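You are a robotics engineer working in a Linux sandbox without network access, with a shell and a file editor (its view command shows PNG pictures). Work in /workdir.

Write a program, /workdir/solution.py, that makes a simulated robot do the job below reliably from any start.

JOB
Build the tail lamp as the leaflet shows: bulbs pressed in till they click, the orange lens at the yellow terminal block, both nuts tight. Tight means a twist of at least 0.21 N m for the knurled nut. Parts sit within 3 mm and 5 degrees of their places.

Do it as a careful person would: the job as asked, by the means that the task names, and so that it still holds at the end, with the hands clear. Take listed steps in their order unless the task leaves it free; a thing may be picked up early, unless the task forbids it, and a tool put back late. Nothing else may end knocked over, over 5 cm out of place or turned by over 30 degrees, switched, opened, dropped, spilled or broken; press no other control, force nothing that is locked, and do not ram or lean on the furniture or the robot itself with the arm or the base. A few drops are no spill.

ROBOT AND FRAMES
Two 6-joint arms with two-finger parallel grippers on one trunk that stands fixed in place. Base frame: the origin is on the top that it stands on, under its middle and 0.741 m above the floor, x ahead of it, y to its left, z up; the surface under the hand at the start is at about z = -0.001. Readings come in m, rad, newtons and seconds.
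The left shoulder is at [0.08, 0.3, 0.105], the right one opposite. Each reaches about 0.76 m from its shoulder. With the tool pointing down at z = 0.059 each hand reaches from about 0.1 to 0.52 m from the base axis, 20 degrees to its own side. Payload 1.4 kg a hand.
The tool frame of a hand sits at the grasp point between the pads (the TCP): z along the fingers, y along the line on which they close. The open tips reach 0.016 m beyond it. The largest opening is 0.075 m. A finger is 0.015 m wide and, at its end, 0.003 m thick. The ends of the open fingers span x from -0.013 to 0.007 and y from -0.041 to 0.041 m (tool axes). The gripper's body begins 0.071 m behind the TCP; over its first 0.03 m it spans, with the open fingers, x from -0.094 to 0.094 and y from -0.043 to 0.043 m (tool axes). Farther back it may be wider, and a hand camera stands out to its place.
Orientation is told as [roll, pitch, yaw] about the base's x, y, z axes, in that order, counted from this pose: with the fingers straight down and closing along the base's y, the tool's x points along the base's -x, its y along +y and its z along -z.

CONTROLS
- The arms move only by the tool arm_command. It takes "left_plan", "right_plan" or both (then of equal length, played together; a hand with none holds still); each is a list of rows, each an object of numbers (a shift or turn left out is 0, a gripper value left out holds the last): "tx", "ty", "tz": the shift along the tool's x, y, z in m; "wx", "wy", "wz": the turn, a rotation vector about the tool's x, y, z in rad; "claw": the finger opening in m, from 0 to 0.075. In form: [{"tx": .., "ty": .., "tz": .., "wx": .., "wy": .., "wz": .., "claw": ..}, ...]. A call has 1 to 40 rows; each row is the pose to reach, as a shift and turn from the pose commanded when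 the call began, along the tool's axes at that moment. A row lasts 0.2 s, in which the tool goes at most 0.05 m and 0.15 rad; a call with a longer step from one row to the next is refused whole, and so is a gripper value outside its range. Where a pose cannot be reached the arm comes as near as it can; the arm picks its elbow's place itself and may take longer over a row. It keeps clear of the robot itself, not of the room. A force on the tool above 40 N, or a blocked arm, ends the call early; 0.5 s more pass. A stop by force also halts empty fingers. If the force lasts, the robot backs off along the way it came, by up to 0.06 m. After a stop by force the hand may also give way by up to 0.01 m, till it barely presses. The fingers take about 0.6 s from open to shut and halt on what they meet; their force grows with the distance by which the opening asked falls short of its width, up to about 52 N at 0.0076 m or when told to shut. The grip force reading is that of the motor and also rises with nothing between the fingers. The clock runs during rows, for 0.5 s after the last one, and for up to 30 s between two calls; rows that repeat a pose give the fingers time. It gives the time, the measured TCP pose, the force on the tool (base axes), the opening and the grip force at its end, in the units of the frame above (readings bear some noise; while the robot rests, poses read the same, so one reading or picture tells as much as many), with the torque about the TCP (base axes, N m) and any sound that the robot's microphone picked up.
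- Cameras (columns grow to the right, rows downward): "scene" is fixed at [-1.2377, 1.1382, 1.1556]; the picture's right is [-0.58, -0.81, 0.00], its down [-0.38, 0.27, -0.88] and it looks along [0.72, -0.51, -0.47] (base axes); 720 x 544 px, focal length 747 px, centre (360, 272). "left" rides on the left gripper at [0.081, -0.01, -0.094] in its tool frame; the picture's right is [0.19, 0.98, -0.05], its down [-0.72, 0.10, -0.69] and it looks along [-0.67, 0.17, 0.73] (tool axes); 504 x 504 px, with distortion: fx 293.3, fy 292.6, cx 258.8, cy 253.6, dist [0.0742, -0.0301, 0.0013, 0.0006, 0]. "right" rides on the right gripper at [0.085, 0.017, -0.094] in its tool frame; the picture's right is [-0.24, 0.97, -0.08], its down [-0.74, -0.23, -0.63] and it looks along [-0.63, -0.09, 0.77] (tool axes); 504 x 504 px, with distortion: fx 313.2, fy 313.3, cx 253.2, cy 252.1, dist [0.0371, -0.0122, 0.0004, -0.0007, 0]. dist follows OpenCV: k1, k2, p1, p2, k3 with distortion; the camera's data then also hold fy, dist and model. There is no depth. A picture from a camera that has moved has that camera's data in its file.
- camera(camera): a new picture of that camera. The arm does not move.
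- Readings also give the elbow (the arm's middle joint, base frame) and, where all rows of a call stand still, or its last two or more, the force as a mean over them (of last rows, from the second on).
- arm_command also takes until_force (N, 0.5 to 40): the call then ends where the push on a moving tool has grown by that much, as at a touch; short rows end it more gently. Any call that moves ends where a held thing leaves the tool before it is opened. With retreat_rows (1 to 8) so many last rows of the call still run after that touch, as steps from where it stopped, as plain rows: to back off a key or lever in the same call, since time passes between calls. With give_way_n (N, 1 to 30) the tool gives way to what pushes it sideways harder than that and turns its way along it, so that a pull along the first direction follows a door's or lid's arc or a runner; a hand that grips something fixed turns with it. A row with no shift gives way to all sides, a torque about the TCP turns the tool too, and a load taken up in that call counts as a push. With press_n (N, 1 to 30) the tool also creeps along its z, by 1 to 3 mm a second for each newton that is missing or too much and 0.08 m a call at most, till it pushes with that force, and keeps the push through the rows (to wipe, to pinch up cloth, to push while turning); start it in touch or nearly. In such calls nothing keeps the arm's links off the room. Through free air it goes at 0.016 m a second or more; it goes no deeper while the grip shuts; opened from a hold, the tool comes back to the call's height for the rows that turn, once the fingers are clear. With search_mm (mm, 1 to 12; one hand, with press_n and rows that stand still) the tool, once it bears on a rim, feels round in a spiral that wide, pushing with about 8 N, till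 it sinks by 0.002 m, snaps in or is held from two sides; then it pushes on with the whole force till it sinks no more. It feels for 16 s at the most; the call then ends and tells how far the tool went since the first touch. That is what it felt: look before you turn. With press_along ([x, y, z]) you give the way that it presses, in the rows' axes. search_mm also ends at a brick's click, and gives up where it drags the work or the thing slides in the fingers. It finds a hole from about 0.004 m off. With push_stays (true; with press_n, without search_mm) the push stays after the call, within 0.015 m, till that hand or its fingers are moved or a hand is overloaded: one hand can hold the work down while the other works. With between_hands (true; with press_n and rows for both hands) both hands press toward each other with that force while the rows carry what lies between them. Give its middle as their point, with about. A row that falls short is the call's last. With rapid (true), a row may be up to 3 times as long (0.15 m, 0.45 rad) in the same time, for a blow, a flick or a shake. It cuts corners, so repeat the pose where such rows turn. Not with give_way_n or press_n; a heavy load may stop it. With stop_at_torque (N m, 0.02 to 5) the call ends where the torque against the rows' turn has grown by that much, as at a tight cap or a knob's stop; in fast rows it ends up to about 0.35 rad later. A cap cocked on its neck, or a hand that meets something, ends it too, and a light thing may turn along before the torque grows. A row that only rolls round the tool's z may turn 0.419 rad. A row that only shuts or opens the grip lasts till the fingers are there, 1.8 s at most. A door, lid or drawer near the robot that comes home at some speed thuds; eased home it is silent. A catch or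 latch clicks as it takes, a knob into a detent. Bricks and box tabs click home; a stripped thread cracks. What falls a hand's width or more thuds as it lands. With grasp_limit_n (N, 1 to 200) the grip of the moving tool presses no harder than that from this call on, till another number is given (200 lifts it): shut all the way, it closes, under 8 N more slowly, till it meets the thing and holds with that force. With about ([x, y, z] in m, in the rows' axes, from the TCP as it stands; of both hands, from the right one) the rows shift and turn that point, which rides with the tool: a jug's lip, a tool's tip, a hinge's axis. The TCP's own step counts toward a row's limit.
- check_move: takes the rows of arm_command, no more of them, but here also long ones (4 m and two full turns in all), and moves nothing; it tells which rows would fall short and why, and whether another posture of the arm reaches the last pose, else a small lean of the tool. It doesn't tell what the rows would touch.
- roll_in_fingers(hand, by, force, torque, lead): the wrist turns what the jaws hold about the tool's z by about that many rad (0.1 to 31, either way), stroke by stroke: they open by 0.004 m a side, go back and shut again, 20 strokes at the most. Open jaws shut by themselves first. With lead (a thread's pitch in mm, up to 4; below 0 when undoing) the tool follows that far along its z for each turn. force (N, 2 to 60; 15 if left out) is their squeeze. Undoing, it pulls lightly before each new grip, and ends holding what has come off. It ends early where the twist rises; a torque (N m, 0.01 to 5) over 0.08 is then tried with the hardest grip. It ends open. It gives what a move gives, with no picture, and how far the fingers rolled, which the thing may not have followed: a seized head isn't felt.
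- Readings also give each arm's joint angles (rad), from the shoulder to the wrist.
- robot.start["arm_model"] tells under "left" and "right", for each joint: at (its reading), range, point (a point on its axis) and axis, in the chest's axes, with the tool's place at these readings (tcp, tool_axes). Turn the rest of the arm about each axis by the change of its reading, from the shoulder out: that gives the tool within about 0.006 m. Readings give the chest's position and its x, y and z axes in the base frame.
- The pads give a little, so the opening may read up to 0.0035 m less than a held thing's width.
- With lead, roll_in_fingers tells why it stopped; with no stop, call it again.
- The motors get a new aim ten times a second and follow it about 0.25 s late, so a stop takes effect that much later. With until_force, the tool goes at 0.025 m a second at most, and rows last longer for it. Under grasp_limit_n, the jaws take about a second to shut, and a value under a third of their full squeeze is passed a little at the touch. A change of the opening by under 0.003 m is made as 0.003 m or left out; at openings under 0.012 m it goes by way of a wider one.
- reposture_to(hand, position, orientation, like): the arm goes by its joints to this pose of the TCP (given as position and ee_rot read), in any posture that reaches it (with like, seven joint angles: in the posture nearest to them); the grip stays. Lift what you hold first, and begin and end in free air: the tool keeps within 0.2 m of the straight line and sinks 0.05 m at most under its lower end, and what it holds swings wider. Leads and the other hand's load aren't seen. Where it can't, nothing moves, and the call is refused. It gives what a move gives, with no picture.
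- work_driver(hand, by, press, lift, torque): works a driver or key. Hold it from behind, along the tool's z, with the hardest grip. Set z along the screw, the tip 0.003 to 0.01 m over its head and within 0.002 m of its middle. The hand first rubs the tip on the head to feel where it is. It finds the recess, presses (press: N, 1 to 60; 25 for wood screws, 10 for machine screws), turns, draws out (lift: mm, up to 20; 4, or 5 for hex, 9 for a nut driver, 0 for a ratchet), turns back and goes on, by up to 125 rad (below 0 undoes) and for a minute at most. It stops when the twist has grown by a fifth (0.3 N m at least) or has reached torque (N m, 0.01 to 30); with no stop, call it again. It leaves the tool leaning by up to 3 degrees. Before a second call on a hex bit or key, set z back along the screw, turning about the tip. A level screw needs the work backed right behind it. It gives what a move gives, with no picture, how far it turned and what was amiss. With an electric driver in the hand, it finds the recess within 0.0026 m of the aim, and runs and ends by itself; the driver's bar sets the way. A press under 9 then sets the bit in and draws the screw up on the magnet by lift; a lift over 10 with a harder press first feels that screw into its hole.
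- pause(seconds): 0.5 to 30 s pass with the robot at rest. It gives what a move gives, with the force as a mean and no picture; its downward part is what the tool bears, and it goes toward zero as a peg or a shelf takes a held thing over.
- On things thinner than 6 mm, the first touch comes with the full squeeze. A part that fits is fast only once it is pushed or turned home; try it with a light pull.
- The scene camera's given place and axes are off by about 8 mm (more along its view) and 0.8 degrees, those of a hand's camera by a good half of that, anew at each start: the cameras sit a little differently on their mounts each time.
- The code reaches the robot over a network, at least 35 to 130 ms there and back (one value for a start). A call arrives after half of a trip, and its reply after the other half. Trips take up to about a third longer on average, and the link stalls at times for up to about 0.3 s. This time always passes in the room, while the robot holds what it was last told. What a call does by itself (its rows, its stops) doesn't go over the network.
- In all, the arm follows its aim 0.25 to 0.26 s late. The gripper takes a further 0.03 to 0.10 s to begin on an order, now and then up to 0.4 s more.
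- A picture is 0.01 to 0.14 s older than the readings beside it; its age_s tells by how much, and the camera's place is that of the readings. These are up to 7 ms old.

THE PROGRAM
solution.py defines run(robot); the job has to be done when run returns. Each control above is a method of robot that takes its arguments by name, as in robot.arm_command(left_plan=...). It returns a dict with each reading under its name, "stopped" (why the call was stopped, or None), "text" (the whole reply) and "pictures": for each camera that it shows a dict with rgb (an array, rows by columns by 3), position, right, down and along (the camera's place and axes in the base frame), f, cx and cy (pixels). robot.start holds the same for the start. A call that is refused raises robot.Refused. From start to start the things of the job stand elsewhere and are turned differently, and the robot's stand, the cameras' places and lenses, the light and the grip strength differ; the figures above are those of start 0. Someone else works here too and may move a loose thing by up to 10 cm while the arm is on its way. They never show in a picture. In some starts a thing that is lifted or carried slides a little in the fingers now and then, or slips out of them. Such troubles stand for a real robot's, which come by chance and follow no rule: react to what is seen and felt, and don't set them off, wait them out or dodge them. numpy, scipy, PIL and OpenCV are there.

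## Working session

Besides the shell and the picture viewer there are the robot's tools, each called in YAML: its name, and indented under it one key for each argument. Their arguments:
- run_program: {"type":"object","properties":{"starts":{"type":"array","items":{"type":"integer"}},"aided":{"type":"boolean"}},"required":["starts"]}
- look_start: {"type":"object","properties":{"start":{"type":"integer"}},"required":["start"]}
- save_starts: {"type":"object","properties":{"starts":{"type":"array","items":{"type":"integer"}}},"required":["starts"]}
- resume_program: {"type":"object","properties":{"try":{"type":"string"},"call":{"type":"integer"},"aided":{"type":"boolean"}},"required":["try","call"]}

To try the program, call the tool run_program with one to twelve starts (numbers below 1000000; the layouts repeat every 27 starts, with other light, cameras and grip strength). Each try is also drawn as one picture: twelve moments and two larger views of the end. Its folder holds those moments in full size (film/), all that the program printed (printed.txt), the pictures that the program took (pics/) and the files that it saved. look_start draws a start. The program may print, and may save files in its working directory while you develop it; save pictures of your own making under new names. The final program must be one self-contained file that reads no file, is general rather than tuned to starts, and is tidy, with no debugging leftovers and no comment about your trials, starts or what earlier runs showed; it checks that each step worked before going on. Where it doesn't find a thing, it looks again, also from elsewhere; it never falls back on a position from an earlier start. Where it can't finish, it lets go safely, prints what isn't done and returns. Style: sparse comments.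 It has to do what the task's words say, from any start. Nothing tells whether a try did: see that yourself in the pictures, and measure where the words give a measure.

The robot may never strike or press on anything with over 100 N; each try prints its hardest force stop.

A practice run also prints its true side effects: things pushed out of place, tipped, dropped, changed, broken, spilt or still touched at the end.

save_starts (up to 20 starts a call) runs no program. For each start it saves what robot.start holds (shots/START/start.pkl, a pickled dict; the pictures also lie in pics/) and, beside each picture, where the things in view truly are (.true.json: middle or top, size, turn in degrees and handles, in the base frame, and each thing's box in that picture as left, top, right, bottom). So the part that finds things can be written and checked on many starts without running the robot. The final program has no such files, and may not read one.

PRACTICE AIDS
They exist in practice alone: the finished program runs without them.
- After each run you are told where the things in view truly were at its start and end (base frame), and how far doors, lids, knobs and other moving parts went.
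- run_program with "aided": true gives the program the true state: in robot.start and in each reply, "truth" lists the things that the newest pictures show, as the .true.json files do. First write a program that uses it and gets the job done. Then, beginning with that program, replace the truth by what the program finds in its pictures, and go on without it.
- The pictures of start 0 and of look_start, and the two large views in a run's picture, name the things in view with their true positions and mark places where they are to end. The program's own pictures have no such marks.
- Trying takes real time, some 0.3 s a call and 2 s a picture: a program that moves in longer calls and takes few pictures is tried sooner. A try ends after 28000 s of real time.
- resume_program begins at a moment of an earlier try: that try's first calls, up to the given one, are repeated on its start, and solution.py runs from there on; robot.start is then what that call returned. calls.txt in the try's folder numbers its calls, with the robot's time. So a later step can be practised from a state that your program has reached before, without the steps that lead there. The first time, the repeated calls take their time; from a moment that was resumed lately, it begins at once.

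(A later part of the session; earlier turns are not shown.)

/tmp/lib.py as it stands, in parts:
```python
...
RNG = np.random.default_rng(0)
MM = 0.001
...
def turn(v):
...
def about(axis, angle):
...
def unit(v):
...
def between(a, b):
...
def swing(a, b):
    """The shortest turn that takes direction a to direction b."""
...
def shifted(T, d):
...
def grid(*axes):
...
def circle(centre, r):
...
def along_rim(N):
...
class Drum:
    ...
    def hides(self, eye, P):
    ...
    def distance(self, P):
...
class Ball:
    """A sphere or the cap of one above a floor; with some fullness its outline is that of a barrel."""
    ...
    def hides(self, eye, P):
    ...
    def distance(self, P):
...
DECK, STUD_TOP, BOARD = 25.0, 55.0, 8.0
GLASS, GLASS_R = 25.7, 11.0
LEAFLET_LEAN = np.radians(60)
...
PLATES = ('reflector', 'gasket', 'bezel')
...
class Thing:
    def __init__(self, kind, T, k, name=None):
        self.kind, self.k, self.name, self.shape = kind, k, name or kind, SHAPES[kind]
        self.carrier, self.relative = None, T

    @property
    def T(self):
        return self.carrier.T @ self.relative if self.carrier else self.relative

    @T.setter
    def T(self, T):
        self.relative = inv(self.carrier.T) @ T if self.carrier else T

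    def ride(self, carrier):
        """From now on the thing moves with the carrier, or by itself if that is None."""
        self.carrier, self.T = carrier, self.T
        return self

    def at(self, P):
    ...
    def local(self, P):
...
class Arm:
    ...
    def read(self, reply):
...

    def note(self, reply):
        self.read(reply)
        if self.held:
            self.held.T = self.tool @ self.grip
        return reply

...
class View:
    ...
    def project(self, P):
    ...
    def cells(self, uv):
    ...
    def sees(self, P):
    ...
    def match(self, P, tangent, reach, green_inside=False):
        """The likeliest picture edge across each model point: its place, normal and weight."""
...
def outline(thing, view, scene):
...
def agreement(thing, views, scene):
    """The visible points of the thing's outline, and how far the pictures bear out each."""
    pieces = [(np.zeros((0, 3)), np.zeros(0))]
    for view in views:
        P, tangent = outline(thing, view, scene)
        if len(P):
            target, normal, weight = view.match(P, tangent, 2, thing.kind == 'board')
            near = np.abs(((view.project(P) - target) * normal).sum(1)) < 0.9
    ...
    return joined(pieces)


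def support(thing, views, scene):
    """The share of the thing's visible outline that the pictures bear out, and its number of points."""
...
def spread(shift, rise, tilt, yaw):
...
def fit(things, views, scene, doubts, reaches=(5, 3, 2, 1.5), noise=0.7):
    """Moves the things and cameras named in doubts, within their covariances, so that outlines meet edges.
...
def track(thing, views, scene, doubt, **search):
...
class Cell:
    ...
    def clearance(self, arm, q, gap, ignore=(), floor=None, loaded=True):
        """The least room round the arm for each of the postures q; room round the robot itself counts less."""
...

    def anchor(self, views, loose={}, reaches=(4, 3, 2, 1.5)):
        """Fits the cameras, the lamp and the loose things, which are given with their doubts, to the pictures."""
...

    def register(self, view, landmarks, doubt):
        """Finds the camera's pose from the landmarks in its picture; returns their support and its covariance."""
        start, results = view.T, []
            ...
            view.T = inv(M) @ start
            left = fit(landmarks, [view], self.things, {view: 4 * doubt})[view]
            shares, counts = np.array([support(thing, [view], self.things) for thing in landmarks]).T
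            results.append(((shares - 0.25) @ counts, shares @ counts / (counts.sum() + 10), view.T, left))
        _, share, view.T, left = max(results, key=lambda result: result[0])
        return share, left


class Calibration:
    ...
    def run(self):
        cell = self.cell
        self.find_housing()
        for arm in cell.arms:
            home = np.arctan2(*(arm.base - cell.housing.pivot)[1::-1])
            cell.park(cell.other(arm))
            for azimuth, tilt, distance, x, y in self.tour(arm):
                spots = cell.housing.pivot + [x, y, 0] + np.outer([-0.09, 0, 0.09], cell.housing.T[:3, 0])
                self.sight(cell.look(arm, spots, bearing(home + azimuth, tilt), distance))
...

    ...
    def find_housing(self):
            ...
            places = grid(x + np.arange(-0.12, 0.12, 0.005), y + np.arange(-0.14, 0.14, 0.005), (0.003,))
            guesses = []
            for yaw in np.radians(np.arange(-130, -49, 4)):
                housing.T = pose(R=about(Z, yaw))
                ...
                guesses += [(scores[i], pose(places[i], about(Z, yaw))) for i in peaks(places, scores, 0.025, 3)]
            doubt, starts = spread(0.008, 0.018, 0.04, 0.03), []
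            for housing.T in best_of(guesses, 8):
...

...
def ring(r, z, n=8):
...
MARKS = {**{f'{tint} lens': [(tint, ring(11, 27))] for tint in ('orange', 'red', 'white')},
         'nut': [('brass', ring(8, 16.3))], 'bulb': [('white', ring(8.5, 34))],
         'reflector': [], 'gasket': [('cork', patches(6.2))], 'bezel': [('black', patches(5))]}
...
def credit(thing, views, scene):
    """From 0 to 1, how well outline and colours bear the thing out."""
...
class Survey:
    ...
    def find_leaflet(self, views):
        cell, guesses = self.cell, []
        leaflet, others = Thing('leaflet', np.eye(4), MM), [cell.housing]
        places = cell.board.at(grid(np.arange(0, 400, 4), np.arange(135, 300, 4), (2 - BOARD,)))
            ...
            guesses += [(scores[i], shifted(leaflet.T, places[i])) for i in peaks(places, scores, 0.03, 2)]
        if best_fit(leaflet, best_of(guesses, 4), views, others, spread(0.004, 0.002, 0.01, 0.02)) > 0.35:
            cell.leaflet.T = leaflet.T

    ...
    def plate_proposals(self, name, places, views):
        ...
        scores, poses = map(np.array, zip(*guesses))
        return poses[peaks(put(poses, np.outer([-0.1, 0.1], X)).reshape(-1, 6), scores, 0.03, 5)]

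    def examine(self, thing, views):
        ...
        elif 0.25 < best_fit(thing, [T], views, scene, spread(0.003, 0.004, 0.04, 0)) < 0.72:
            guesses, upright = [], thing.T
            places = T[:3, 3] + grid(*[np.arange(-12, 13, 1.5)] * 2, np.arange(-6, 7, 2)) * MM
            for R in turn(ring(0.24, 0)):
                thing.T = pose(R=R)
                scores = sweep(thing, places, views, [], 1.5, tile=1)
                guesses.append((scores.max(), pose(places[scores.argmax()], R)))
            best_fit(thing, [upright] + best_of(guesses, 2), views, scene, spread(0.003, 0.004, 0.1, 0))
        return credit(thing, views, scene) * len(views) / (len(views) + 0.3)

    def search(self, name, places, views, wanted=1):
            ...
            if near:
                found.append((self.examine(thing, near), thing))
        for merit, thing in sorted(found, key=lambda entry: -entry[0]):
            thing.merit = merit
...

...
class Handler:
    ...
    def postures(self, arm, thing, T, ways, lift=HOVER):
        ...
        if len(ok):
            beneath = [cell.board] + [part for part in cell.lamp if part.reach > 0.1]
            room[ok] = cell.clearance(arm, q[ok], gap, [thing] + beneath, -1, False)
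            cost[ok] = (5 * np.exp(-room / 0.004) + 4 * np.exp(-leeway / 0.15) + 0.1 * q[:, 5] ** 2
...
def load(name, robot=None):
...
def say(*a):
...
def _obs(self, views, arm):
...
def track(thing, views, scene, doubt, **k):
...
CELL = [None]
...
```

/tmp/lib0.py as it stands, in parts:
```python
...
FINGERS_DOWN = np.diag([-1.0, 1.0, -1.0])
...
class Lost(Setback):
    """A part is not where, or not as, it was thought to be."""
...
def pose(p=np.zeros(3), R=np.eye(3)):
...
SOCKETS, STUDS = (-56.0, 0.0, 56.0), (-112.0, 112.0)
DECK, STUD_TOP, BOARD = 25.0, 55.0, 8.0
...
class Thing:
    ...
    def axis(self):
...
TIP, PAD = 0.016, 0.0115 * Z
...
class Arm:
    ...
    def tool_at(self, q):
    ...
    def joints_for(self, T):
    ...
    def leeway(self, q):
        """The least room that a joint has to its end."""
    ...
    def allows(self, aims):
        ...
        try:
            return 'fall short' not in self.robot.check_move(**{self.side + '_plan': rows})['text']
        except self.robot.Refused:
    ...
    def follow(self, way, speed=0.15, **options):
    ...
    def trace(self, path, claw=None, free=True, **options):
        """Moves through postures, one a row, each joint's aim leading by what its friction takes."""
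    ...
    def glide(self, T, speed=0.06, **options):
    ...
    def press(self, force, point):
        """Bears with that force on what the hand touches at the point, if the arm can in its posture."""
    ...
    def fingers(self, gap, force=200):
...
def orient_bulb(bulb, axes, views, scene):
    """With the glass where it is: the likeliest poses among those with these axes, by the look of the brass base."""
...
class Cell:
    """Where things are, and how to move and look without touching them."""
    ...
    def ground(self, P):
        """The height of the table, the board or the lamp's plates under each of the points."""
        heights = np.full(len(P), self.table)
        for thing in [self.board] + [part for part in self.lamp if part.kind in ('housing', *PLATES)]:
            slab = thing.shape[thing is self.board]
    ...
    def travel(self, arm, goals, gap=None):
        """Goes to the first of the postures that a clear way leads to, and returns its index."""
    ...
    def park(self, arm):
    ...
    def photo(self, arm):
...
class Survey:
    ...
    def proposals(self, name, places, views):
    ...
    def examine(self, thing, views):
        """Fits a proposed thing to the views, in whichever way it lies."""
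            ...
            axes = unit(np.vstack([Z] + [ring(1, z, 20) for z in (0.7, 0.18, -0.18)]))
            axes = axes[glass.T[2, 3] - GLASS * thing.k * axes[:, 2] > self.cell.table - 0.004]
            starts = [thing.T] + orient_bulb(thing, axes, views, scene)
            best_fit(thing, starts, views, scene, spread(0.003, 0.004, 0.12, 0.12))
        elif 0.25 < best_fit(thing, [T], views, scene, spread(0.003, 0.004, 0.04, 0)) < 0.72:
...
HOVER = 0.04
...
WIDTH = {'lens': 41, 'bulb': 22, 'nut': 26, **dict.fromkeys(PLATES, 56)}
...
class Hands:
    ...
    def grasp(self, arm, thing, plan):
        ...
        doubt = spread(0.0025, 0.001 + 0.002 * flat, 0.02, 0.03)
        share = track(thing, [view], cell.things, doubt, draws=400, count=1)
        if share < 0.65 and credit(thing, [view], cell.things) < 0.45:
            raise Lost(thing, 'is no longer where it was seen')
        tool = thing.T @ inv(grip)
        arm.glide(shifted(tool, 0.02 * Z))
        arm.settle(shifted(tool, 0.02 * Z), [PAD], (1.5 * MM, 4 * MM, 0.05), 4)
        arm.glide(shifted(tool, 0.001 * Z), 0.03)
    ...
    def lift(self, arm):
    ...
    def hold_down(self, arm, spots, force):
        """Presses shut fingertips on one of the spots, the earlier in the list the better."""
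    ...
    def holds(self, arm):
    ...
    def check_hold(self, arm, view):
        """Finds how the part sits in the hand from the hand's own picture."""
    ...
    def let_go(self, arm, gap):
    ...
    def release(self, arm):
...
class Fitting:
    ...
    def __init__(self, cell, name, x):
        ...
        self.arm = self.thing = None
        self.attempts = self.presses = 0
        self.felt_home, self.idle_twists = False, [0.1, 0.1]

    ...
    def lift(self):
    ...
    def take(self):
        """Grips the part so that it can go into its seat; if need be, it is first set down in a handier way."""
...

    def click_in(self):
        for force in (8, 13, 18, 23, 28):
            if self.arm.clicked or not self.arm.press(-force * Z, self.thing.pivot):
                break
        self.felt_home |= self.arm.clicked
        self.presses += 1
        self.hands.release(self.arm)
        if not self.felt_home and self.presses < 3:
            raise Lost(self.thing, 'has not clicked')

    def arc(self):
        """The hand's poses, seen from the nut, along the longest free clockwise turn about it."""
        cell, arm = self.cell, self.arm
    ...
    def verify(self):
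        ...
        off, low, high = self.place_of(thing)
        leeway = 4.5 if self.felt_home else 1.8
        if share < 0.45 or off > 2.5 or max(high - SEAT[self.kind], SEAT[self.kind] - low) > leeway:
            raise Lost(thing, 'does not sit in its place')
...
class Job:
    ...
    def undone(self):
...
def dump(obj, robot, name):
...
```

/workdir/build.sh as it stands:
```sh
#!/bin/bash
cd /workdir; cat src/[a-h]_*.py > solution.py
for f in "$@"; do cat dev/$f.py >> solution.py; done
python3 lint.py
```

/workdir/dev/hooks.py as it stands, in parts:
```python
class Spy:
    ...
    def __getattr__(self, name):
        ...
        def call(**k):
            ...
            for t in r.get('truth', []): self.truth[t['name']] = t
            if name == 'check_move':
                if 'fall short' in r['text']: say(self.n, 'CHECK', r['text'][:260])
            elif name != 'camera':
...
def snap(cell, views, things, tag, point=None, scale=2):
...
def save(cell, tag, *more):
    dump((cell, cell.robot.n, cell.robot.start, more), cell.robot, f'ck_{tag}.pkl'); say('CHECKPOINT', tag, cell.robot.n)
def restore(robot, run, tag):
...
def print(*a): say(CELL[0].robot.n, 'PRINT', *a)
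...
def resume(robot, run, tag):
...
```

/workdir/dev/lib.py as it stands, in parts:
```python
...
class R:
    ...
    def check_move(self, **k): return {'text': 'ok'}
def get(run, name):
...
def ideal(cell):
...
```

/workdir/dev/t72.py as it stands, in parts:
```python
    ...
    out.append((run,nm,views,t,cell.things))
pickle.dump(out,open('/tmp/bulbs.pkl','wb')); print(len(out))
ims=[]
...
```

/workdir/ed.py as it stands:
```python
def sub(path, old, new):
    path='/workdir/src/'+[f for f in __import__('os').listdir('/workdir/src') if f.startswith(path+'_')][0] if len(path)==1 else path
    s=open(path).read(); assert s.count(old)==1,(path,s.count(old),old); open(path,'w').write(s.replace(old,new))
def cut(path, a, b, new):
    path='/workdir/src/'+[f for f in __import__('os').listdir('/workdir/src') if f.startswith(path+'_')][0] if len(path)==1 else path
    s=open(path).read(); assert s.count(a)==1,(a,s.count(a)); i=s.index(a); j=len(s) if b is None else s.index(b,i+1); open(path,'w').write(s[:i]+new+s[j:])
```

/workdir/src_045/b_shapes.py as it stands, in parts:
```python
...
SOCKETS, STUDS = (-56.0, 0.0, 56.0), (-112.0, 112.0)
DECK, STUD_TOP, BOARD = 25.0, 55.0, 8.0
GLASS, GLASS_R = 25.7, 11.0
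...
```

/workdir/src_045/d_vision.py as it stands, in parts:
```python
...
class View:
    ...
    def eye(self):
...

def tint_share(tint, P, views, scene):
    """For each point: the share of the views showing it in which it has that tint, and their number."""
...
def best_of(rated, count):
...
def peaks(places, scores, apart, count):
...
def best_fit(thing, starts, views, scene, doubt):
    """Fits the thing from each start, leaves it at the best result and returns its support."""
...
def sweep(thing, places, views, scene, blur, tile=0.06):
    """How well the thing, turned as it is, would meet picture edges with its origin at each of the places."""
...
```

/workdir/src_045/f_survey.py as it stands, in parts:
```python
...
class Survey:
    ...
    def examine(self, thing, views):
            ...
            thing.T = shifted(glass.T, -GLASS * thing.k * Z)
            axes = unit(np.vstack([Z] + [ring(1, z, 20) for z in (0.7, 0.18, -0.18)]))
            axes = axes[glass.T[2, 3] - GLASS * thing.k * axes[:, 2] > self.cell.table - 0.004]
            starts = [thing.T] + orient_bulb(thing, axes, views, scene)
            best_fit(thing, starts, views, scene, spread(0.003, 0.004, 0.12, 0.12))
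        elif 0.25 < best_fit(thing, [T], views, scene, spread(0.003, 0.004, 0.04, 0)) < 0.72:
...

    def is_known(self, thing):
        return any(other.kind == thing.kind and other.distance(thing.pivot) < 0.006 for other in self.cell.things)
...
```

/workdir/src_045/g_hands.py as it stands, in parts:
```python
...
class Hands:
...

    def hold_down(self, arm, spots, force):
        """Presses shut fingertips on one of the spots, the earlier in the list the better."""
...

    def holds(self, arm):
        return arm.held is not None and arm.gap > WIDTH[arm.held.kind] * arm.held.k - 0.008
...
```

View /workdir/v/a.jpg

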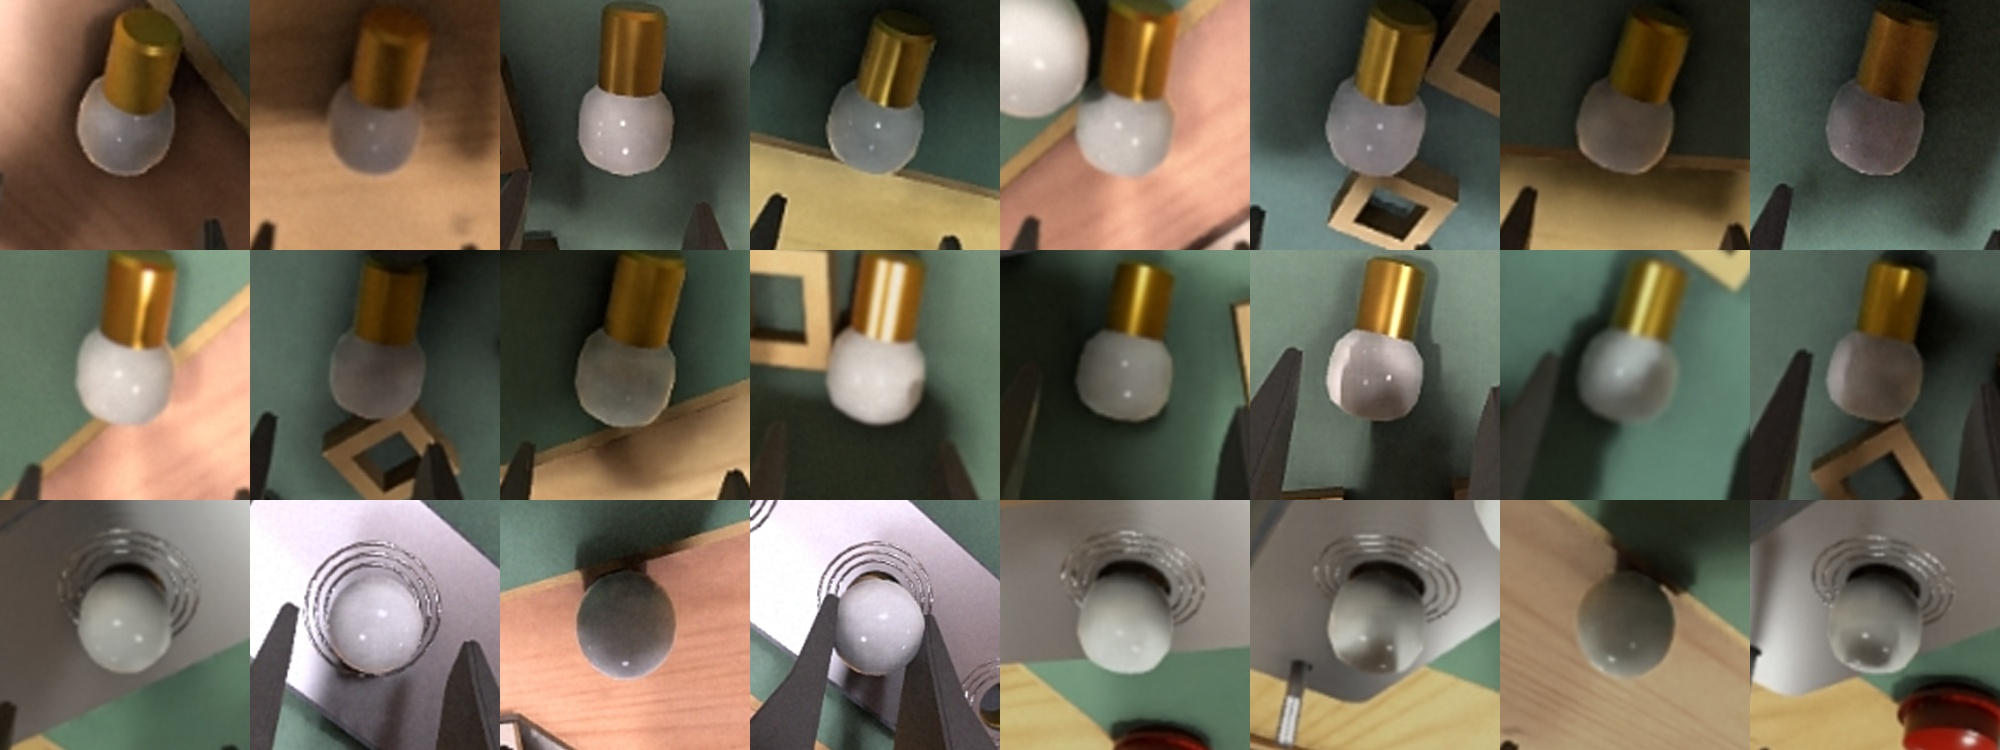

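```bash
cd /workdir/dev && cat > t73.py <<'E'
from lib import *
import pickle
D=pickle.load(open('/tmp/bulbs.pkl','rb'))
TH=np.arange(0,181,10.); H=np.full(len(TH),11.0)+0.4*np.sin(np.radians(2*TH))**2
old=Ball.edges
def edges(self,eye):
    if not self.fullness: return old(self,eye)
    e=eye-self.c; k=min(self.r/norm(e),.99); R,N=swing(Z,e),circle(0*Z,2*self.r)[1]
    n=(N*np.sqrt(1-k*k)+k*Z)@R.T
    return self.c+n*np.interp(np.degrees(np.arccos(n[:,2])),TH,H)[:,None], along_rim(N)@R.T
S=[]
for run,nm,views,t,sc in D:
    if 'grasp' in nm or 'obs' in nm:
        v=views[0]; v.image=cv2.GaussianBlur(v.rgb.astype(np.float32),(0,0),.7)
        s=support(t,[v],sc)[0]
        if s>0.52: S.append((v,t,sc,s))
        else: v.image=None
print(len(S),np.percentile([s for *_,s in S],[2,10,50,90]))
Ball.edges=edges
for it in range(4):
    th,res,sup,bz,br=[],[],[],[],[]
    for v,t,sc,_ in S:
        T=t.T; fit([t],[v],sc,{t:spread(.0007,.0007,.04,.04)},(3,2,2)); sup.append(support(t,[v],sc)[0])
        P,tan=outline(t,v,sc); tg,n,w=v.match(P,tan,3); L=t.local(P); d=L-GLASS*Z; ball=(np.abs(norm(L[:,:2],axis=1)-7)>1e-6)&(w>.5)
        out=np.sign(((v.project(P)-v.project(t.pivot))*n).sum(1))
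        r=((tg-v.project(P))*n).sum(1)*out*norm(P-v.eye,axis=1)/v.focal[0]/t.k*.93
        th+=list(np.degrees(between(d,Z))[ball]); res+=list(r[ball]); t.T=T
    th,res=np.array(th),np.array(res)
    dH=np.array([np.median(res[abs(th-a)<6]) if (abs(th-a)<6).sum()>8 else 0 for a in TH]); H+=dH
    print(np.percentile(sup,[2,10,50,90]).round(2),np.median(abs(res)).round(3),H.round(2))
print([(abs(th-a)<5).sum() for a in TH])
E
python3 t73.py | sed 's/np.int64//g'
```

```text
247 [0.54 0.62 0.76 0.85]
[0.52 0.6  0.74 0.84] 0.15 [10.81 10.83 11.03 11.28 11.5  11.52 11.44 11.4  11.17 11.   11.09 11.31 11.41 11.41 11.47 11.28 11.17 11.05 11.  ]
[0.55 0.65 0.78 0.86] 0.111 [10.74 10.76 10.99 11.24 11.57 11.62 11.5  11.48 11.21 10.97 11.09 11.37 11.48 11.44 11.55 11.31 11.17 11.05 11.  ]
[0.55 0.65 0.79 0.87] 0.099 [10.74 10.68 10.97 11.22 11.61 11.68 11.53 11.52 11.24 10.95 11.08 11.39 11.53 11.47 11.59 11.35 11.17 11.05 11.  ]
[0.55 0.66 0.8  0.87] 0.092 [10.74 10.66 10.95 11.19 11.64 11.71 11.53 11.54 11.25 10.95 11.08 11.4  11.56 11.49 11.61 11.38 11.17 11.05 11.  ]
[(0), (10), (70), (97), (327), (750), (727), (579), (555), (579), (591), (763), (916), (356), (90), (33), (0), (0), (0)]
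```

```bash
cd /workdir/dev && cat > t74.py <<'E'
from lib import *
import glob
pos,neg={}, {}
cols=[]
for f in sorted(glob.glob('/workdir/runs/04[15]_start*/d*_grasp.pkl')):
    run,nm=f.split('/')[-2:]
    if run=='045_start205' and nm>'d0370': continue
    cell,views,t,T=get(run,nm[:-4]); v=views[0]; flat=t.kind in PLATES
    s=support(t,views,cell.things)[0]; pos.setdefault(t.name,[]).append((s,credit(t,views,cell.things),run[-3:]+nm[1:5]))
    if t.name in('bulb','white lens') and s>.5:
        P=t.at(MARKS[t.name][0][1]); P=P[~t.hides(v.eye,P)]; c=v.image[v.cells(v.project(P))]
        if len(c): cols.append((t.name=='bulb',np.median(c.max(1)),np.median(1-(c.min(1)+1)/(c.max(1)+1))))
    if flat: continue
    for _ in range(3):
        a=RNG.uniform(0,6.28); t.T=shifted(T,RNG.uniform(.02,.06)*np.array([np.cos(a),np.sin(a),0]))
        if v.sees(t.pivot) and min(o.distance(t.pivot) for o in cell.things if o is not t and o is not cell.board)>.008:
            s=track(t,views,cell.things,spread(0.0025, 0.001, 0.02, 0.03),draws=400,count=1); neg.setdefault(t.name,[]).append((s,credit(t,views,cell.things)))
for k in pos:
    print(k,len(pos[k]),' '.join(f'{a:.2f}/{b:.2f}@{c}' for a,b,c in sorted(pos[k])[:7]))
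    if k in neg: print('   neg',len(neg[k]),' '.join(f'{a:.2f}/{b:.2f}' for a,b in sorted(neg[k])[::-1][:7]))
c=np.array(cols)
for b in (0,1): print(b,np.percentile(c[c[:,0]==b,1],[0,5,20,50]).round(),np.percentile(c[c[:,0]==b,2],[50,80,95,100]).round(2))
E
python3 t74.py
```

```text
reflector 16 0.89/0.82@2010123 0.90/0.70@1860126 0.91/0.95@2040125 0.93/0.84@1930128 0.93/0.99@1940126 0.93/0.98@1880124 0.93/0.98@1900124
bulb 91 0.30/0.06@1930181 0.31/0.31@1850260 0.51/0.51@1860173 0.51/0.51@2010223 0.52/0.52@1900331 0.52/0.52@1840198 0.54/0.30@1900196
   neg 220 0.46/0.19 0.43/0.24 0.42/0.14 0.42/0.20 0.42/0.42 0.42/0.42 0.42/0.15
gasket 15 0.91/0.83@2040371 0.93/0.93@1890338 0.94/0.99@1980372 0.95/0.99@1880359 0.95/0.87@1930394 0.95/0.88@2010347 0.96/1.00@1900387
orange lens 16 0.37/0.07@1880406 0.75/0.75@1850379 0.77/0.77@1900428 0.77/0.77@1940371 0.78/0.78@1890379 0.79/0.79@2010397 0.79/0.79@1960378
   neg 47 0.42/0.42 0.32/0.12 0.31/0.12 0.30/0.06 0.28/0.26 0.26/0.05 0.25/0.05
red lens 20 0.15/0.03@1940408 0.73/0.73@1880494 0.74/0.74@1940425 0.75/0.75@1900474 0.76/0.76@1860512 0.76/0.76@1940760 0.78/0.78@1940663
   neg 57 0.33/0.06 0.33/0.30 0.30/0.06 0.30/0.06 0.27/0.27 0.27/0.05 0.27/0.25
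white lens 15 0.71/0.71@1940834 0.76/0.76@1850464 0.77/0.77@1930546 0.78/0.78@1900587 0.80/0.80@1880553 0.81/0.81@1960469 0.82/0.82@1840432
   neg 44 0.44/0.41 0.34/0.25 0.33/0.33 0.32/0.30 0.26/0.26 0.24/0.20 0.24/0.04
bezel 29 0.76/0.75@2040589 0.78/0.78@1930594 0.79/0.78@1980639 0.80/0.79@2010551 0.83/0.78@1890568 0.83/0.83@1850513 0.83/0.81@1860729
nut 29 0.18/0.03@2010750 0.61/0.61@1850684 0.63/0.63@1860939 0.67/0.67@1910833 0.68/0.68@1900671 0.68/0.68@1900796 0.70/0.70@1840729
   neg 79 0.43/0.43 0.42/0.42 0.41/0.41 0.39/0.36 0.39/0.39 0.38/0.38 0.38/0.07
0 [111. 113. 132. 156.] [0.11 0.16 0.19 0.2 ]
1 [ 60.  78. 100. 131.] [0.12 0.22 0.31 0.44]
```

```bash
cd /workdir && python3 - <<'E'
from ed import *
sub('g',"""        share = track(thing, [view], cell.things, doubt, draws=400, count=1)
        if share < 0.65 and credit(thing, [view], cell.things) < 0.45:
            raise Lost(thing, 'is no longer where it was seen')
        tool = thing.T @ inv(grip)
""","""        share = track(thing, [view], cell.things, doubt, draws=400, count=1)
        tool = thing.T @ inv(grip)
        if share < 0.47:
            cell.failed_grips.append(tool)
            raise Lost(thing, 'is no longer where it was seen')
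""")
sub('f',"""            axes = axes[glass.T[2, 3] - GLASS * thing.k * axes[:, 2] > self.cell.table - 0.004]
            starts = [thing.T] + orient_bulb(thing, axes, views, scene)
""","""            ends = glass.pivot - GLASS * thing.k * axes
            starts = [thing.T] + orient_bulb(thing, axes[ends[:, 2] > self.cell.ground(ends).min()], views, scene)
""")
E
cd dev; cat > t75.py <<'E'
from lib import *
import lib0,glob
rows=[]
fs=sorted(glob.glob('/workdir/runs/04[15]_start*/d*_hunt.pkl')+glob.glob('/workdir/runs/039_start*/d*_hunt.pkl'))
for f in fs[int(sys.argv[1])::2]:
    run,nm=f.split('/')[-2:]
    if run=='045_start205' and nm>'d0380': continue
    cell,views,name,places,r=get(run,nm[:-4])
    if name in PLATES: continue
    known=[t for t in cell.things if t.kind=='bulb']
    first=[t.pivot for t in get(run,'ck_survey')[0].things if t.kind=='bulb']
    cell.things=[t for t in cell.things if t.kind!='bulb']; S=Survey(cell); res=[]
    for T in [t.T for t in known if t.seat is not None]+[cell.housing.T@pose(np.array([x,0,14+z])*cell.k) for x in SOCKETS for z in (0,6)]+S.proposals('bulb',S.places(places.mean(0),(.16,.16)),views):
        t=Thing('bulb',T,cell.k); near=[v for v in views if v.sees(T[:3,3])]
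        if not near: continue
        m=S.examine(t,near)
        if m==0: continue
        s,n=support(t,near,cell.things); P=t.at(MARKS['bulb'][0][1]); c=np.vstack([v.image[v.cells(v.project(P[~t.hides(v.eye,P)]))] for v in near])
        if not len(c): continue
        lab='T' if min([norm(t.pivot-b.pivot) for b in known]+[1])<.009 else 't' if min(norm(t.pivot-p) for p in first)<.009 else 'F'
        res.append((round(s*len(near)/(len(near)+.3)*min(1,n/25),2),round(m,2),lab,len(near),int(np.median(c.max(1))),round(float(np.median(1-(c.min(1)+1)/(c.max(1)+1))),2),round(t.axis[2],1),run[-3:]+nm[1:5],t.pivot))
    res.sort(key=lambda r:-r[0]); keep=[]
    for r in res:
        if all(norm(r[-1]-k[-1])>.015 for k in keep): keep.append(r)
    rows+=[r[:-1]+(round(r[-1][2]*1e3),) for r in keep]
for r in rows: print(*r)
E
(python3 t75.py 0 > /tmp/a0 & python3 t75.py 1 > /tmp/a1; wait); cat /tmp/a0 /tmp/a1 | sort -r | grep " F " | head -14; echo; cat /tmp/a0 /tmp/a1 | sort | grep -v " F " | head -30;  cat /tmp/a0 /tmp/a1 | grep -vc " F "
```

```text
0.69 0.69 F 2 195 0.19 0.2 1800255 16
0.67 0.67 F 1 167 0.1 0.2 1860227 23
0.66 0.66 F 1 109 0.08 0.3 1930192 23
0.65 0.65 F 1 185 0.04 0.6 1880278 46
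0.55 0.55 F 2 211 0.08 1.0 1800302 33
0.52 0.51 F 2 207 0.24 1.0 1900184 23
0.49 0.43 F 2 208 0.32 1.0 1770714 22
0.48 0.48 F 2 236 0.08 1.0 1940478 57
0.48 0.48 F 2 226 0.05 -0.2 1840549 25
0.47 0.47 F 2 233 0.12 0.2 1940419 12
0.47 0.47 F 2 184 0.18 0.6 1900311 11
0.47 0.47 F 2 117 0.21 -0.2 1840549 23
0.47 0.42 F 2 252 0.33 1.0 1900319 22
0.47 0.42 F 2 169 0.21 1.0 1770955 17

0.22 0.12 T 1 72 0.09 -0.2 1880293 36
0.25 0.25 T 1 222 0.09 1.0 1940419 47
0.44 0.25 T 1 135 0.22 -0.2 1940419 47
0.46 0.46 T 2 102 0.23 -0.2 1940756 47
0.46 0.46 t 2 242 0.13 0.6 1900311 31
0.49 0.49 T 2 102 0.16 0.2 1900192 7
0.49 0.49 t 2 207 0.16 0.6 1900207 32
0.5 0.5 T 1 172 0.05 1.0 2050378 44
0.52 0.52 T 2 200 0.04 1.0 2050346 43
0.52 0.52 T 2 215 0.13 0.7 1900192 32
0.53 0.53 T 2 136 0.16 0.2 1940478 47
0.54 0.54 T 2 194 0.05 1.0 2050378 42
0.54 0.54 t 2 193 0.15 0.1 1900319 31
0.55 0.55 T 2 137 0.22 0.6 1900184 32
0.55 0.55 t 2 205 0.13 0.5 1900192 31
0.55 0.55 t 2 223 0.16 0.6 1900184 31
0.56 0.56 T 1 130 0.14 -0.2 1800381 45
0.56 0.56 T 1 234 0.04 1.0 1850271 46
0.57 0.57 T 2 190 0.05 1.0 2050346 42
0.57 0.57 T 2 225 0.22 0.1 1800302 17
0.6 0.6 T 2 139 0.1 0.2 1860227 15
0.6 0.6 T 2 205 0.03 1.0 2050378 42
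0.61 0.61 T 2 193 0.04 1.0 2050346 42
0.62 0.62 T 2 253 0.09 1.0 1860227 31
0.63 0.63 T 1 210 0.04 1.0 1880293 41
0.63 0.63 T 2 165 0.04 1.0 1880417 40
0.64 0.64 T 2 207 0.09 1.0 1940713 47
0.65 0.65 T 1 185 0.04 1.0 1880417 43
0.66 0.66 T 2 199 0.08 1.0 1760282 46
0.67 0.67 T 2 189 0.07 0.2 1880278 13
42
```

```bash
cd /workdir && python3 - <<'E'
from ed import *
open('src/d_vision.py','a').write('''def scan(thing, places, turns, views, scene, blur, tile):
    """For each of the turns, the few places that suit the thing best, as pairs of score and pose."""
    start, guesses = thing.T, []
    for R in turns:
        thing.T = pose(R=R)
        scores = sweep(thing, places, views, scene, blur, tile)
        guesses += [(scores[i], pose(places[i], R)) for i in peaks(places[:, :2], scores, 0.022, 5)]
    thing.T = start
    return guesses


''')
sub('d',"def tint_share(",'''def joint_support(things, views, scene):
    shares, counts = np.array([support(thing, views, scene) for thing in things]).T
    return shares @ counts / (counts.sum() + 10), counts.sum()


def tint_share(''')
cut('e',"            guesses = []\n            for yaw in np.radians(np.arange(-130","            doubt, starts",
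'''            guesses = scan(housing, places, about(Z, np.radians(range(-130, -49, 4))), [view], [], 4, tile=0.3)
''')
sub('e',"""            shares, counts = np.array([support(thing, [view], self.things) for thing in landmarks]).T
            results.append(((shares - 0.25) @ counts, shares @ counts / (counts.sum() + 10), view.T, left))
        _, share, view.T, left = max(results, key=lambda result: result[0])
        return share, left
""","""            share, count = joint_support(landmarks, [view], self.things)
            results.append(((share - 0.25) * count, view.T))
        view.T = best_of(results, 1)[0]
""")
sub('e',"left = fit(landmarks, [view], self.things, {view: 4 * doubt})[view]","fit(landmarks, [view], self.things, {view: 4 * doubt})")
sub('e',"in its picture; returns their support and its covariance.","in its picture.")
cut('f',"        cell, guesses = self.cell, []\n        leaflet,","        if best_fit(leaflet",'''        cell = self.cell
        leaflet, others = Thing('leaflet', np.eye(4), MM), [cell.housing]
        places = cell.board.at(grid(np.arange(0, 400, 4), np.arange(135, 300, 4), (2 - BOARD,)))
        turns = about(Z, np.radians(range(-6, 7, 2))) @ cell.board.T[:3, :3] @ about(X, LEAFLET_LEAN)
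        guesses = scan(leaflet, places, turns, views, others, 2.5, tile=0.2)
''')
cut('f',"        cell, guesses = self.cell, []\n        probe =","        return poses[peaks",'''        cell = self.cell
        yaws, heights = (range(-90, 90, 3), (-4, 10, 26)) if len(views) > 1 else (range(-24, 25, 3), (10,))
        places = np.unique(np.round(places / 0.006) * [0.006, 0.006, 0], axis=0)
        places = np.vstack([places + cell.board.at(z * Z) * Z for z in heights])
        turns = about(Z, np.radians(yaws)) @ cell.board.T[:3, :3]
        scores, poses = map(np.array, zip(*scan(Thing(name, np.eye(4), cell.k), places, turns, views, [], 4, 0.15)))
''')
cut('f',"            axes = unit(np.vstack([Z] +","            best_fit(thing, starts, views, scene, spread(0.003, 0.004, 0.12",
'''            starts = [thing.T] + orient_bulb(thing, self.stable_axes(glass.pivot), views, scene)
''')
cut('f',"            guesses, upright = [], thing.T","        return credit(",'''            places = T[:3, 3] + grid(*[np.arange(-12, 13, 1.5)] * 2, np.arange(-6, 7, 2)) * MM
            leaning = scan(thing, places, turn(ring(0.24, 0)), views, [], 1.5, tile=1)
            best_fit(thing, [thing.T] + best_of(leaning, 2), views, scene, spread(0.003, 0.004, 0.1, 0))
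''')
sub('f',"    def is_known(",'''    def stable_axes(self, glass):
        """The axes that a bulb with its glass there can have: it stands upright unless the glass rests on something."""
        cell = self.cell
        room = min(glass[2] - cell.table, *(thing.distance(glass) for thing in cell.things))
        in_socket = norm(cell.housing.local(glass) - grid(SOCKETS, (0,), (43,)), axis=1).min() < 6
        if in_socket or room > (GLASS_R + 3.5) * cell.k:
            return [Z]
        axes = unit(np.vstack([ring(1, z, 20) for z in (0.7, 0.18, -0.18)]))
        ends = glass - GLASS * cell.k * axes
        return axes[ends[:, 2] > cell.ground(ends).min() - 0.002]

    def is_known(''')
sub('f',"""                found.append((self.examine(thing, near), thing))
""","""                merit = self.examine(thing, near)
                expected = any(norm((thing.T - guess)[:3, 3]) < 0.004 for guess in guesses)
                found.append((merit + 0.06 * expected, thing))
""")
E
cd dev; (python3 t75.py 0 > /tmp/a0 & python3 t75.py 1 > /tmp/a1; wait); cat /tmp/a0 /tmp/a1 | sort -r | grep " F " | head -8; echo; cat /tmp/a0 /tmp/a1 | sort | grep -v " F \| 4[0-9]$" | head -12
cat > t76.py <<'E'
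from lib import *
import glob
r=[]
fs=sorted(glob.glob('/workdir/runs/045_start*/d*_obs.pkl'))[::3]+sorted(glob.glob('/workdir/runs/04[15]_start*/d*_hunt.pkl'))+sorted(glob.glob('/workdir/runs/045_start*/d*_verify.pkl'))
for f in fs:
    run,nm=f.split('/')[-2:]; cell,views=get(run,nm[:-4])[:2]
    for vs in ([[v] for v in views] if 'hunt' in nm else [views]):
        s,n=joint_support(cell.lamp,vs,cell.things)
        if n>60: r.append((round(s,2),int(n),run[-3:]+nm[1:-4]))
r.sort(); print(len(r),' | '.join(f'{a} {b} {c}' for a,b,c in r[:36]), r[len(r)//2])
E
python3 t76.py
```

```text
0.69 0.69 F 2 195 0.19 0.2 1800255 16
0.55 0.55 F 2 211 0.08 1.0 1800302 33
0.52 0.51 F 2 207 0.24 1.0 1900184 23
0.49 0.43 F 2 208 0.32 1.0 1770714 22
0.48 0.48 F 2 226 0.05 -0.2 1840549 25
0.47 0.47 F 2 233 0.12 0.2 1940419 12
0.47 0.47 F 2 184 0.18 0.6 1900311 11
0.47 0.47 F 2 157 0.14 1.0 1940756 59

0.49 0.49 T 2 102 0.16 0.2 1900192 7
0.54 0.54 t 2 233 0.14 1.0 1900311 31
0.56 0.56 t 2 225 0.16 1.0 1900192 32
0.57 0.57 T 2 225 0.22 0.1 1800302 17
0.57 0.57 t 2 211 0.17 1.0 1900319 31
0.6 0.6 T 2 139 0.1 0.2 1860227 15
0.62 0.62 T 2 232 0.14 1.0 1900192 32
0.62 0.62 T 2 253 0.09 1.0 1860227 31
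0.63 0.63 t 2 204 0.17 1.0 1900207 32
0.64 0.64 T 2 160 0.24 1.0 1900184 33
0.65 0.65 T 1 173 0.08 0.2 1860227 16
0.66 0.66 T 1 119 0.08 0.2 1930192 15
236 0.09 211 2050549_hunt | 0.1 140 2050403_hunt | 0.1 143 2050478_hunt | 0.11 166 2050478_hunt | 0.12 164 2050549_hunt | 0.12 229 2050427_hunt | 0.14 225 2050526_hunt | 0.14 231 2050452_hunt | 0.14 325 2050502_hunt | 0.15 249 2050502_hunt | 0.17 149 2050403_hunt | 0.19 229 2050526_hunt | 0.21 256 2050452_hunt | 0.21 265 2050427_hunt | 0.47 96 1860651_hunt | 0.49 105 1860686_hunt | 0.49 262 1880417_hunt | 0.5 140 1840549_hunt | 0.52 61 1930192_hunt | 0.52 106 1860722_hunt | 0.52 252 1910407_obs | 0.53 61 1880263_hunt | 0.53 70 1850271_hunt | 0.53 106 1860759_hunt | 0.54 171 1860686_hunt | 0.55 80 1900207_hunt | 0.55 179 2050378_hunt | 0.56 108 1860651_hunt | 0.58 62 1880263_hunt | 0.58 138 1980632_hunt | 0.59 185 1860759_hunt | 0.59 688 1910419_verify | 0.6 151 1940659_hunt | 0.6 170 1980632_hunt | 0.61 212 1890365_obs | 0.62 62 1900207_hunt (np.float64(0.76), 204, '1940419_hunt')
```

```bash
cd /workdir && python3 - <<'E'
from ed import *
sub('e',"""        for view in views:
            arm = view.arm
            arm.trim, arm.placed = view.T @ inv(arm.tool @ arm.mount) @ arm.trim, True
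""","""        share, count = joint_support(self.lamp, views, self.things)
        if share < 0.42 and count > 120 and self.find_lamp(views, max(share + 0.2, 0.5)):
            fit([self.board, *self.lamp, *loose], views, self.things, {**doubts, **loose}, (4, 3, 2, 1.5))
        for view in views:
            arm = view.arm
            arm.trim, arm.placed = view.T @ inv(arm.tool @ arm.mount) @ arm.trim, True

    def find_lamp(self, views, enough):
        \"\"\"Looks for the lamp round about its place, and tells whether it has been shifted.\"\"\"
        housing, top, results = self.housing, self.stack[-1], []
        below, places = inv(top.T) @ housing.T, top.at(grid(*[range(-110, 111, 5)] * 2, (0,)))
        turns = about(Z, np.radians(range(-45, 46, 3))) @ top.T[:3, :3]
        for T in best_of(scan(top, places, turns, views, [], 4, tile=0.15), 6):
            housing.T = T @ below
            fit(self.lamp, views, self.things, {housing: spread(0.005, 0, 0, 0.04)}, (7, 5, 3, 2))
            share, count = joint_support(self.lamp, views, self.things)
            if share > enough and count > 100:
                results.append((share, housing.T))
        housing.T = housing.seat = best_of(results + [(0, housing.seat)], 1)[0]
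        return bool(results)
""")
sub('e',"""    def anchor(self""","""    @property
    def stack(self):
        return [part for part in self.lamp if part.kind in ('housing', *PLATES)]

    def anchor(self""")
sub('e',"[self.board] + [part for part in self.lamp if part.kind in ('housing', *PLATES)]:","[self.board] + self.stack:")
sub('g',"""        beneath = [cell.board] + [part for part in cell.lamp if part.reach > 0.1]
        room[ok] = cell.clearance(arm, q[ok], gap, [thing] + beneath, -1, False)""","""        beneath = [part for part in cell.lamp if part.reach > 0.1]
        room[ok] = cell.clearance(arm, q[ok], gap, [thing, cell.board, *beneath], -1, False)""")
cut('h',"    def click_in(self):","    def arc(",'''    def click_in(self):
        """Presses harder and harder till the bulb clicks; if it stays silent, its height has to show that it is home."""
        arm = self.arm
        pressed = all(arm.clicked or arm.press(-force * Z, self.thing.pivot) for force in (8, 13, 18, 23, 28))
        tool = arm.tool
        self.hands.release(arm)
        self.felt_home |= arm.clicked
        if not pressed:
            self.cell.failed_grips.append(tool)
            raise Lost(self.thing, 'could not be pressed home')

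''')
sub('h',"self.attempts = self.presses = 0\n        self.felt_home, self.idle_twists = False, [0.1, 0.1]","self.attempts, self.felt_home, self.idle_twists = 0, False, [0.1, 0.1]")
sub('h',"""        leeway = 4.5 if self.felt_home else 1.8
        if share < 0.45 or""","""        enough, leeway = (0.35, 4.5) if self.felt_home else (0.45, 1.8)
        if share < enough or""")
sub('c',"""    def note(self, reply):
        self.read(reply)
        self.clicked |= any(sound in str(reply.get('heard')) for sound in ('snap', 'click'))
""","""    def listen(self, reply):
        self.clicked |= any(sound in str(reply.get('heard')) for sound in ('snap', 'click'))
        return reply

    def note(self, reply):
        self.read(self.listen(reply))
""")
sub('c',"not in self.robot.check_move(**{self.side + '_plan': rows})['text']","not in self.listen(self.robot.check_move(**{self.side + '_plan': rows}))['text']")
sub('/workdir/dev/hooks.py',"            if name == 'check_move':\n","            if name in ('check_move', 'camera') and 'heard' in r['text']: say(self.n, name, 'heard', r.get('heard'))\n            if name == 'check_move':\n")
E
cd dev; cat > t77.py <<'E'
from lib import *
for nm in ('d0403_hunt','d0452_hunt','d0502_hunt','d0549_hunt'):
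    cell,views=get('045_start205',nm)[:2]
    for v in views:
        t=time.process_time(); cell.anchor([v]); H=cell.housing.T
        print(nm,H[:2,3]*1e3,np.degrees(np.arctan2(H[1,0],H[0,0])).round(1),np.array(joint_support(cell.lamp,[v],cell.things)),round(time.process_time()-t,1))
E
python3 t77.py
```

```text
d0403_hunt [201.02 199.9 ] -89.7 [  0.63 139.  ] 0.5
d0403_hunt [201.06 200.12] -89.7 [  0.64 129.  ] 0.0
d0452_hunt [204.8  198.55] -88.2 [  0.62 193.  ] 0.6
d0452_hunt [204.43 198.69] -88.1 [  0.8 262. ] 0.1
d0502_hunt [198.09 202.19] -94.0 [  0.64 328.  ] 0.6
d0502_hunt [198.09 202.23] -94.1 [  0.67 273.  ] 0.1
d0549_hunt [195.57 201.71] -95.6 [  0.74 141.  ] 0.5
d0549_hunt [195.66 202.13] -95.6 [  0.62 158.  ] 0.0
```

```bash
cd /workdir && grep "CHECKPOINT" runs/045_start188/log.txt | tr '\n' ' ' | sed 's/CHECKPOINT//g' | cut -c100-400; grep -A6 "STEP bezel" runs/045_start188/log.txt | head -8 | cut -c1-150; grep LIFT runs/045_start188/log.txt | cut -c1-100; cat dev/cl.py; python3 - <<'E'
from ed import *
cut('g',"    def hold_down(","    def holds(",'''    def prise(self, arm, plate):
        """Frees a plate that is jammed on its rack: grips its end and rocks on the fingertips, as with a claw hammer."""
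        cell, gap = self.cell, WIDTH[plate.kind] * plate.k + 0.012
        tips = np.array([108, 0, -RACK]) * plate.k
        ways = pose(TIP * Z, about(Y, np.radians(range(-15, 36, 10))) @ FINGERS_DOWN) @ pose(-tips)
        strokes = [arm.joints_for(plate.T @ pose(R=about(Z, end)) @ inv(ways)) for end in (0, np.pi)]
        stroke = max(strokes, key=lambda stroke: arm.leeway(stroke).min())
        say([arm.leeway(s) for s in strokes], cell.clearance(arm, stroke, gap, [plate], cell.table))
        tools = arm.tool_at(stroke)
        cell.travel(arm, arm.joints_for(shifted(tools[0], HOVER * Z)), gap)
        for _ in range(2):
            arm.glide(shifted(tools[0], 0.02 * Z))
            arm.glide(shifted(tools[0], -0.005 * Z), 0.02, free=False)
            arm.fingers(0)
            arm.follow(arm.joints_for(shifted(tools, -0.012 * Z)), 0.02, free=False)
            snap(cell, [cell.photo(arm)], [plate], 'prise')
            self.let_go(arm, gap)

''')
sub('b',"DECK, STUD_TOP, BOARD = 25.0, 55.0, 8.0","DECK, STUD_TOP, BOARD, RACK = 25.0, 55.0, 8.0, 9.0")
E
```

```text
85  332 332  350 350  370 370  399 399  409 409  442 442  485 485  512 512  546 546  568 568  602 602  623 623  650 650  676 676  700 700  725 725  749 749  775 775  800 800  828 828 
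602 STEP bezel 0 cpu 64
CHECKPOINT 602 602
604 GRASP right bezel [ 409.47 -298.58   14.14] [-0.01  0.    1.  ] cost 4.3 tilt -20.0 gap 70
  track grasp bezel 0.90 credit 0.93 [ 0.07  0.38  0.3  -5.72 10.79 -0.28]
613   settle right 1.0 -> 0.5 in 2 [-0.14 -0.8  -0.2 ]
614   settle right 1.0 -> 1.0 in 0 [ 0.69 -0.3  -0.89]
620 LIFT bezel 10.2 [-0.4, -0.8, -8.0] [-0.17, -0.44, -0.05]
--
130 LIFT reflector 20.1 [0.5, 0.2, -3.0] [-0.01, -0.01, -0.07]
364 LIFT gasket 20.0 [0.2, -0.9, -2.7] [0.0, -0.03, -0.01]
620 LIFT bezel 10.2 [-0.4, -0.8, -8.0] [-0.17, -0.44, -0.05]
647 LIFT bezel 10.4 [-0.7, 1.0, -8.0] [-0.13, -0.43, -0.04]
673 LIFT bezel 9.9 [-2.0, -0.2, -8.3] [-0.16, -0.41, -0.03]
697 LIFT bezel 9.8 [-0.4, -0.3, -7.6] [-0.12, -0.39, -0.04]
722 LIFT bezel 9.9 [0.2, 0.1, -7.7] [-0.12, -0.45, -0.01]
746 LIFT bezel 11.3 [-1.5, 0.5, -7.8] [-0.09, -0.44, -0.04]
772 LIFT bezel 11.4 [-1.3, 0.3, -8.0] [-0.04, -0.31, 0.07]
797 LIFT bezel 9.9 [0.7, 0.3, -8.0] [-0.06, -0.43, -0.02]
825 LIFT bezel 9.7 [0.0, 0.1, -6.6] [-0.09, -0.19, 0.06]
853 LIFT bezel 10.2 [-0.4, 0.6, -7.9] [-0.08, -0.44, 0.03]
from lib import *
L=pickle.load(open(f'../runs/{sys.argv[1]}/calls.pkl','rb'))
for n,name,k,r in L:
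    if int(sys.argv[2])<=n<=int(sys.argv[3]) and name=='arm_command':
        s='left' if 'left_plan' in k else 'right'; row=k[s+'_plan'][-1]
        print(n,s[0],len(k[s+'_plan']),(np.array([row.get(a,0) for a in('tx','ty','tz')])*1e3).round(1),np.array(r[s+'_position'])*1e3,r[s+'_contact_force'],r[s+'_moment'],round(r[s+'_finger_gap']*1e3,1),r['stopped'] or '', np.round(r[s+'_joint angles'],2) if len(sys.argv)>4 else '')
```

```bash
cd /workdir && python3 - <<'E'
from ed import *
cut('g',"        tips = np.array([108","        strokes =",'''        ways = (pose([-0.003, 0, 0.0045], about(Y, np.radians(range(-15, 36, 10))) @ FINGERS_DOWN)
                @ pose(np.array([-106, 0, -2.5]) * plate.k))
''')
sub('b',"DECK, STUD_TOP, BOARD, RACK = 25.0, 55.0, 8.0, 9.0","DECK, STUD_TOP, BOARD = 25.0, 55.0, 8.0")
sub('g',"            arm.follow(arm.joints_for(shifted(tools, -0.012 * Z)), 0.02, free=False)\n","            for q in arm.joints_for(shifted(tools, -0.012 * Z)): arm.trace(q[None], free=False)\n")
E
cat > dev/r_x.py <<'E'
def run(robot):
    try:
        job = resume(robot, '045', 602); cell = job.cell; L, R = cell.arms; H = job.hands
        b = [t for t in cell.things if t.name == 'bezel'][0]
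        cell.park(L); H.prise(R, b)
        F = job.undone[0]; F.take(); H.lift(R); H.check_hold(R, cell.photo(R))
    except Exception: say('EXC', traceback.format_exc())
    pickle.dump(CELL[0].robot.log, open('calls.pkl', 'wb'))
E
./build.sh dbg hooks r_x; cd dev; cat > t78.py <<'E'
from lib import *
import lib0
lib0.say=print; lib0.snap=lambda *a:None; Cell.photo=lambda *a:None
cell=get('045_start188','ck_602')[0]; ideal(cell); H=Hands(cell); L,R_=cell.arms
b=[t for t in cell.things if t.name=='bezel'][0]; cell.park(L); H.prise(R_,b); print(R_.tool)
E
python3 t78.py
```

```text
[array([0.43, 0.51, 0.57, 0.62, 0.55, 0.46]), array([0.38, 0.48, 0.56, 0.63, 0.68, 0.72])] [0.01 0.01 0.01 0.01 0.01 0.01]
[[ 0.05  1.   -0.02  0.4 ]
 [ 0.82 -0.06 -0.57 -0.4 ]
 [-0.57  0.01 -0.82  0.03]
 [ 0.    0.    0.    1.  ]]
```

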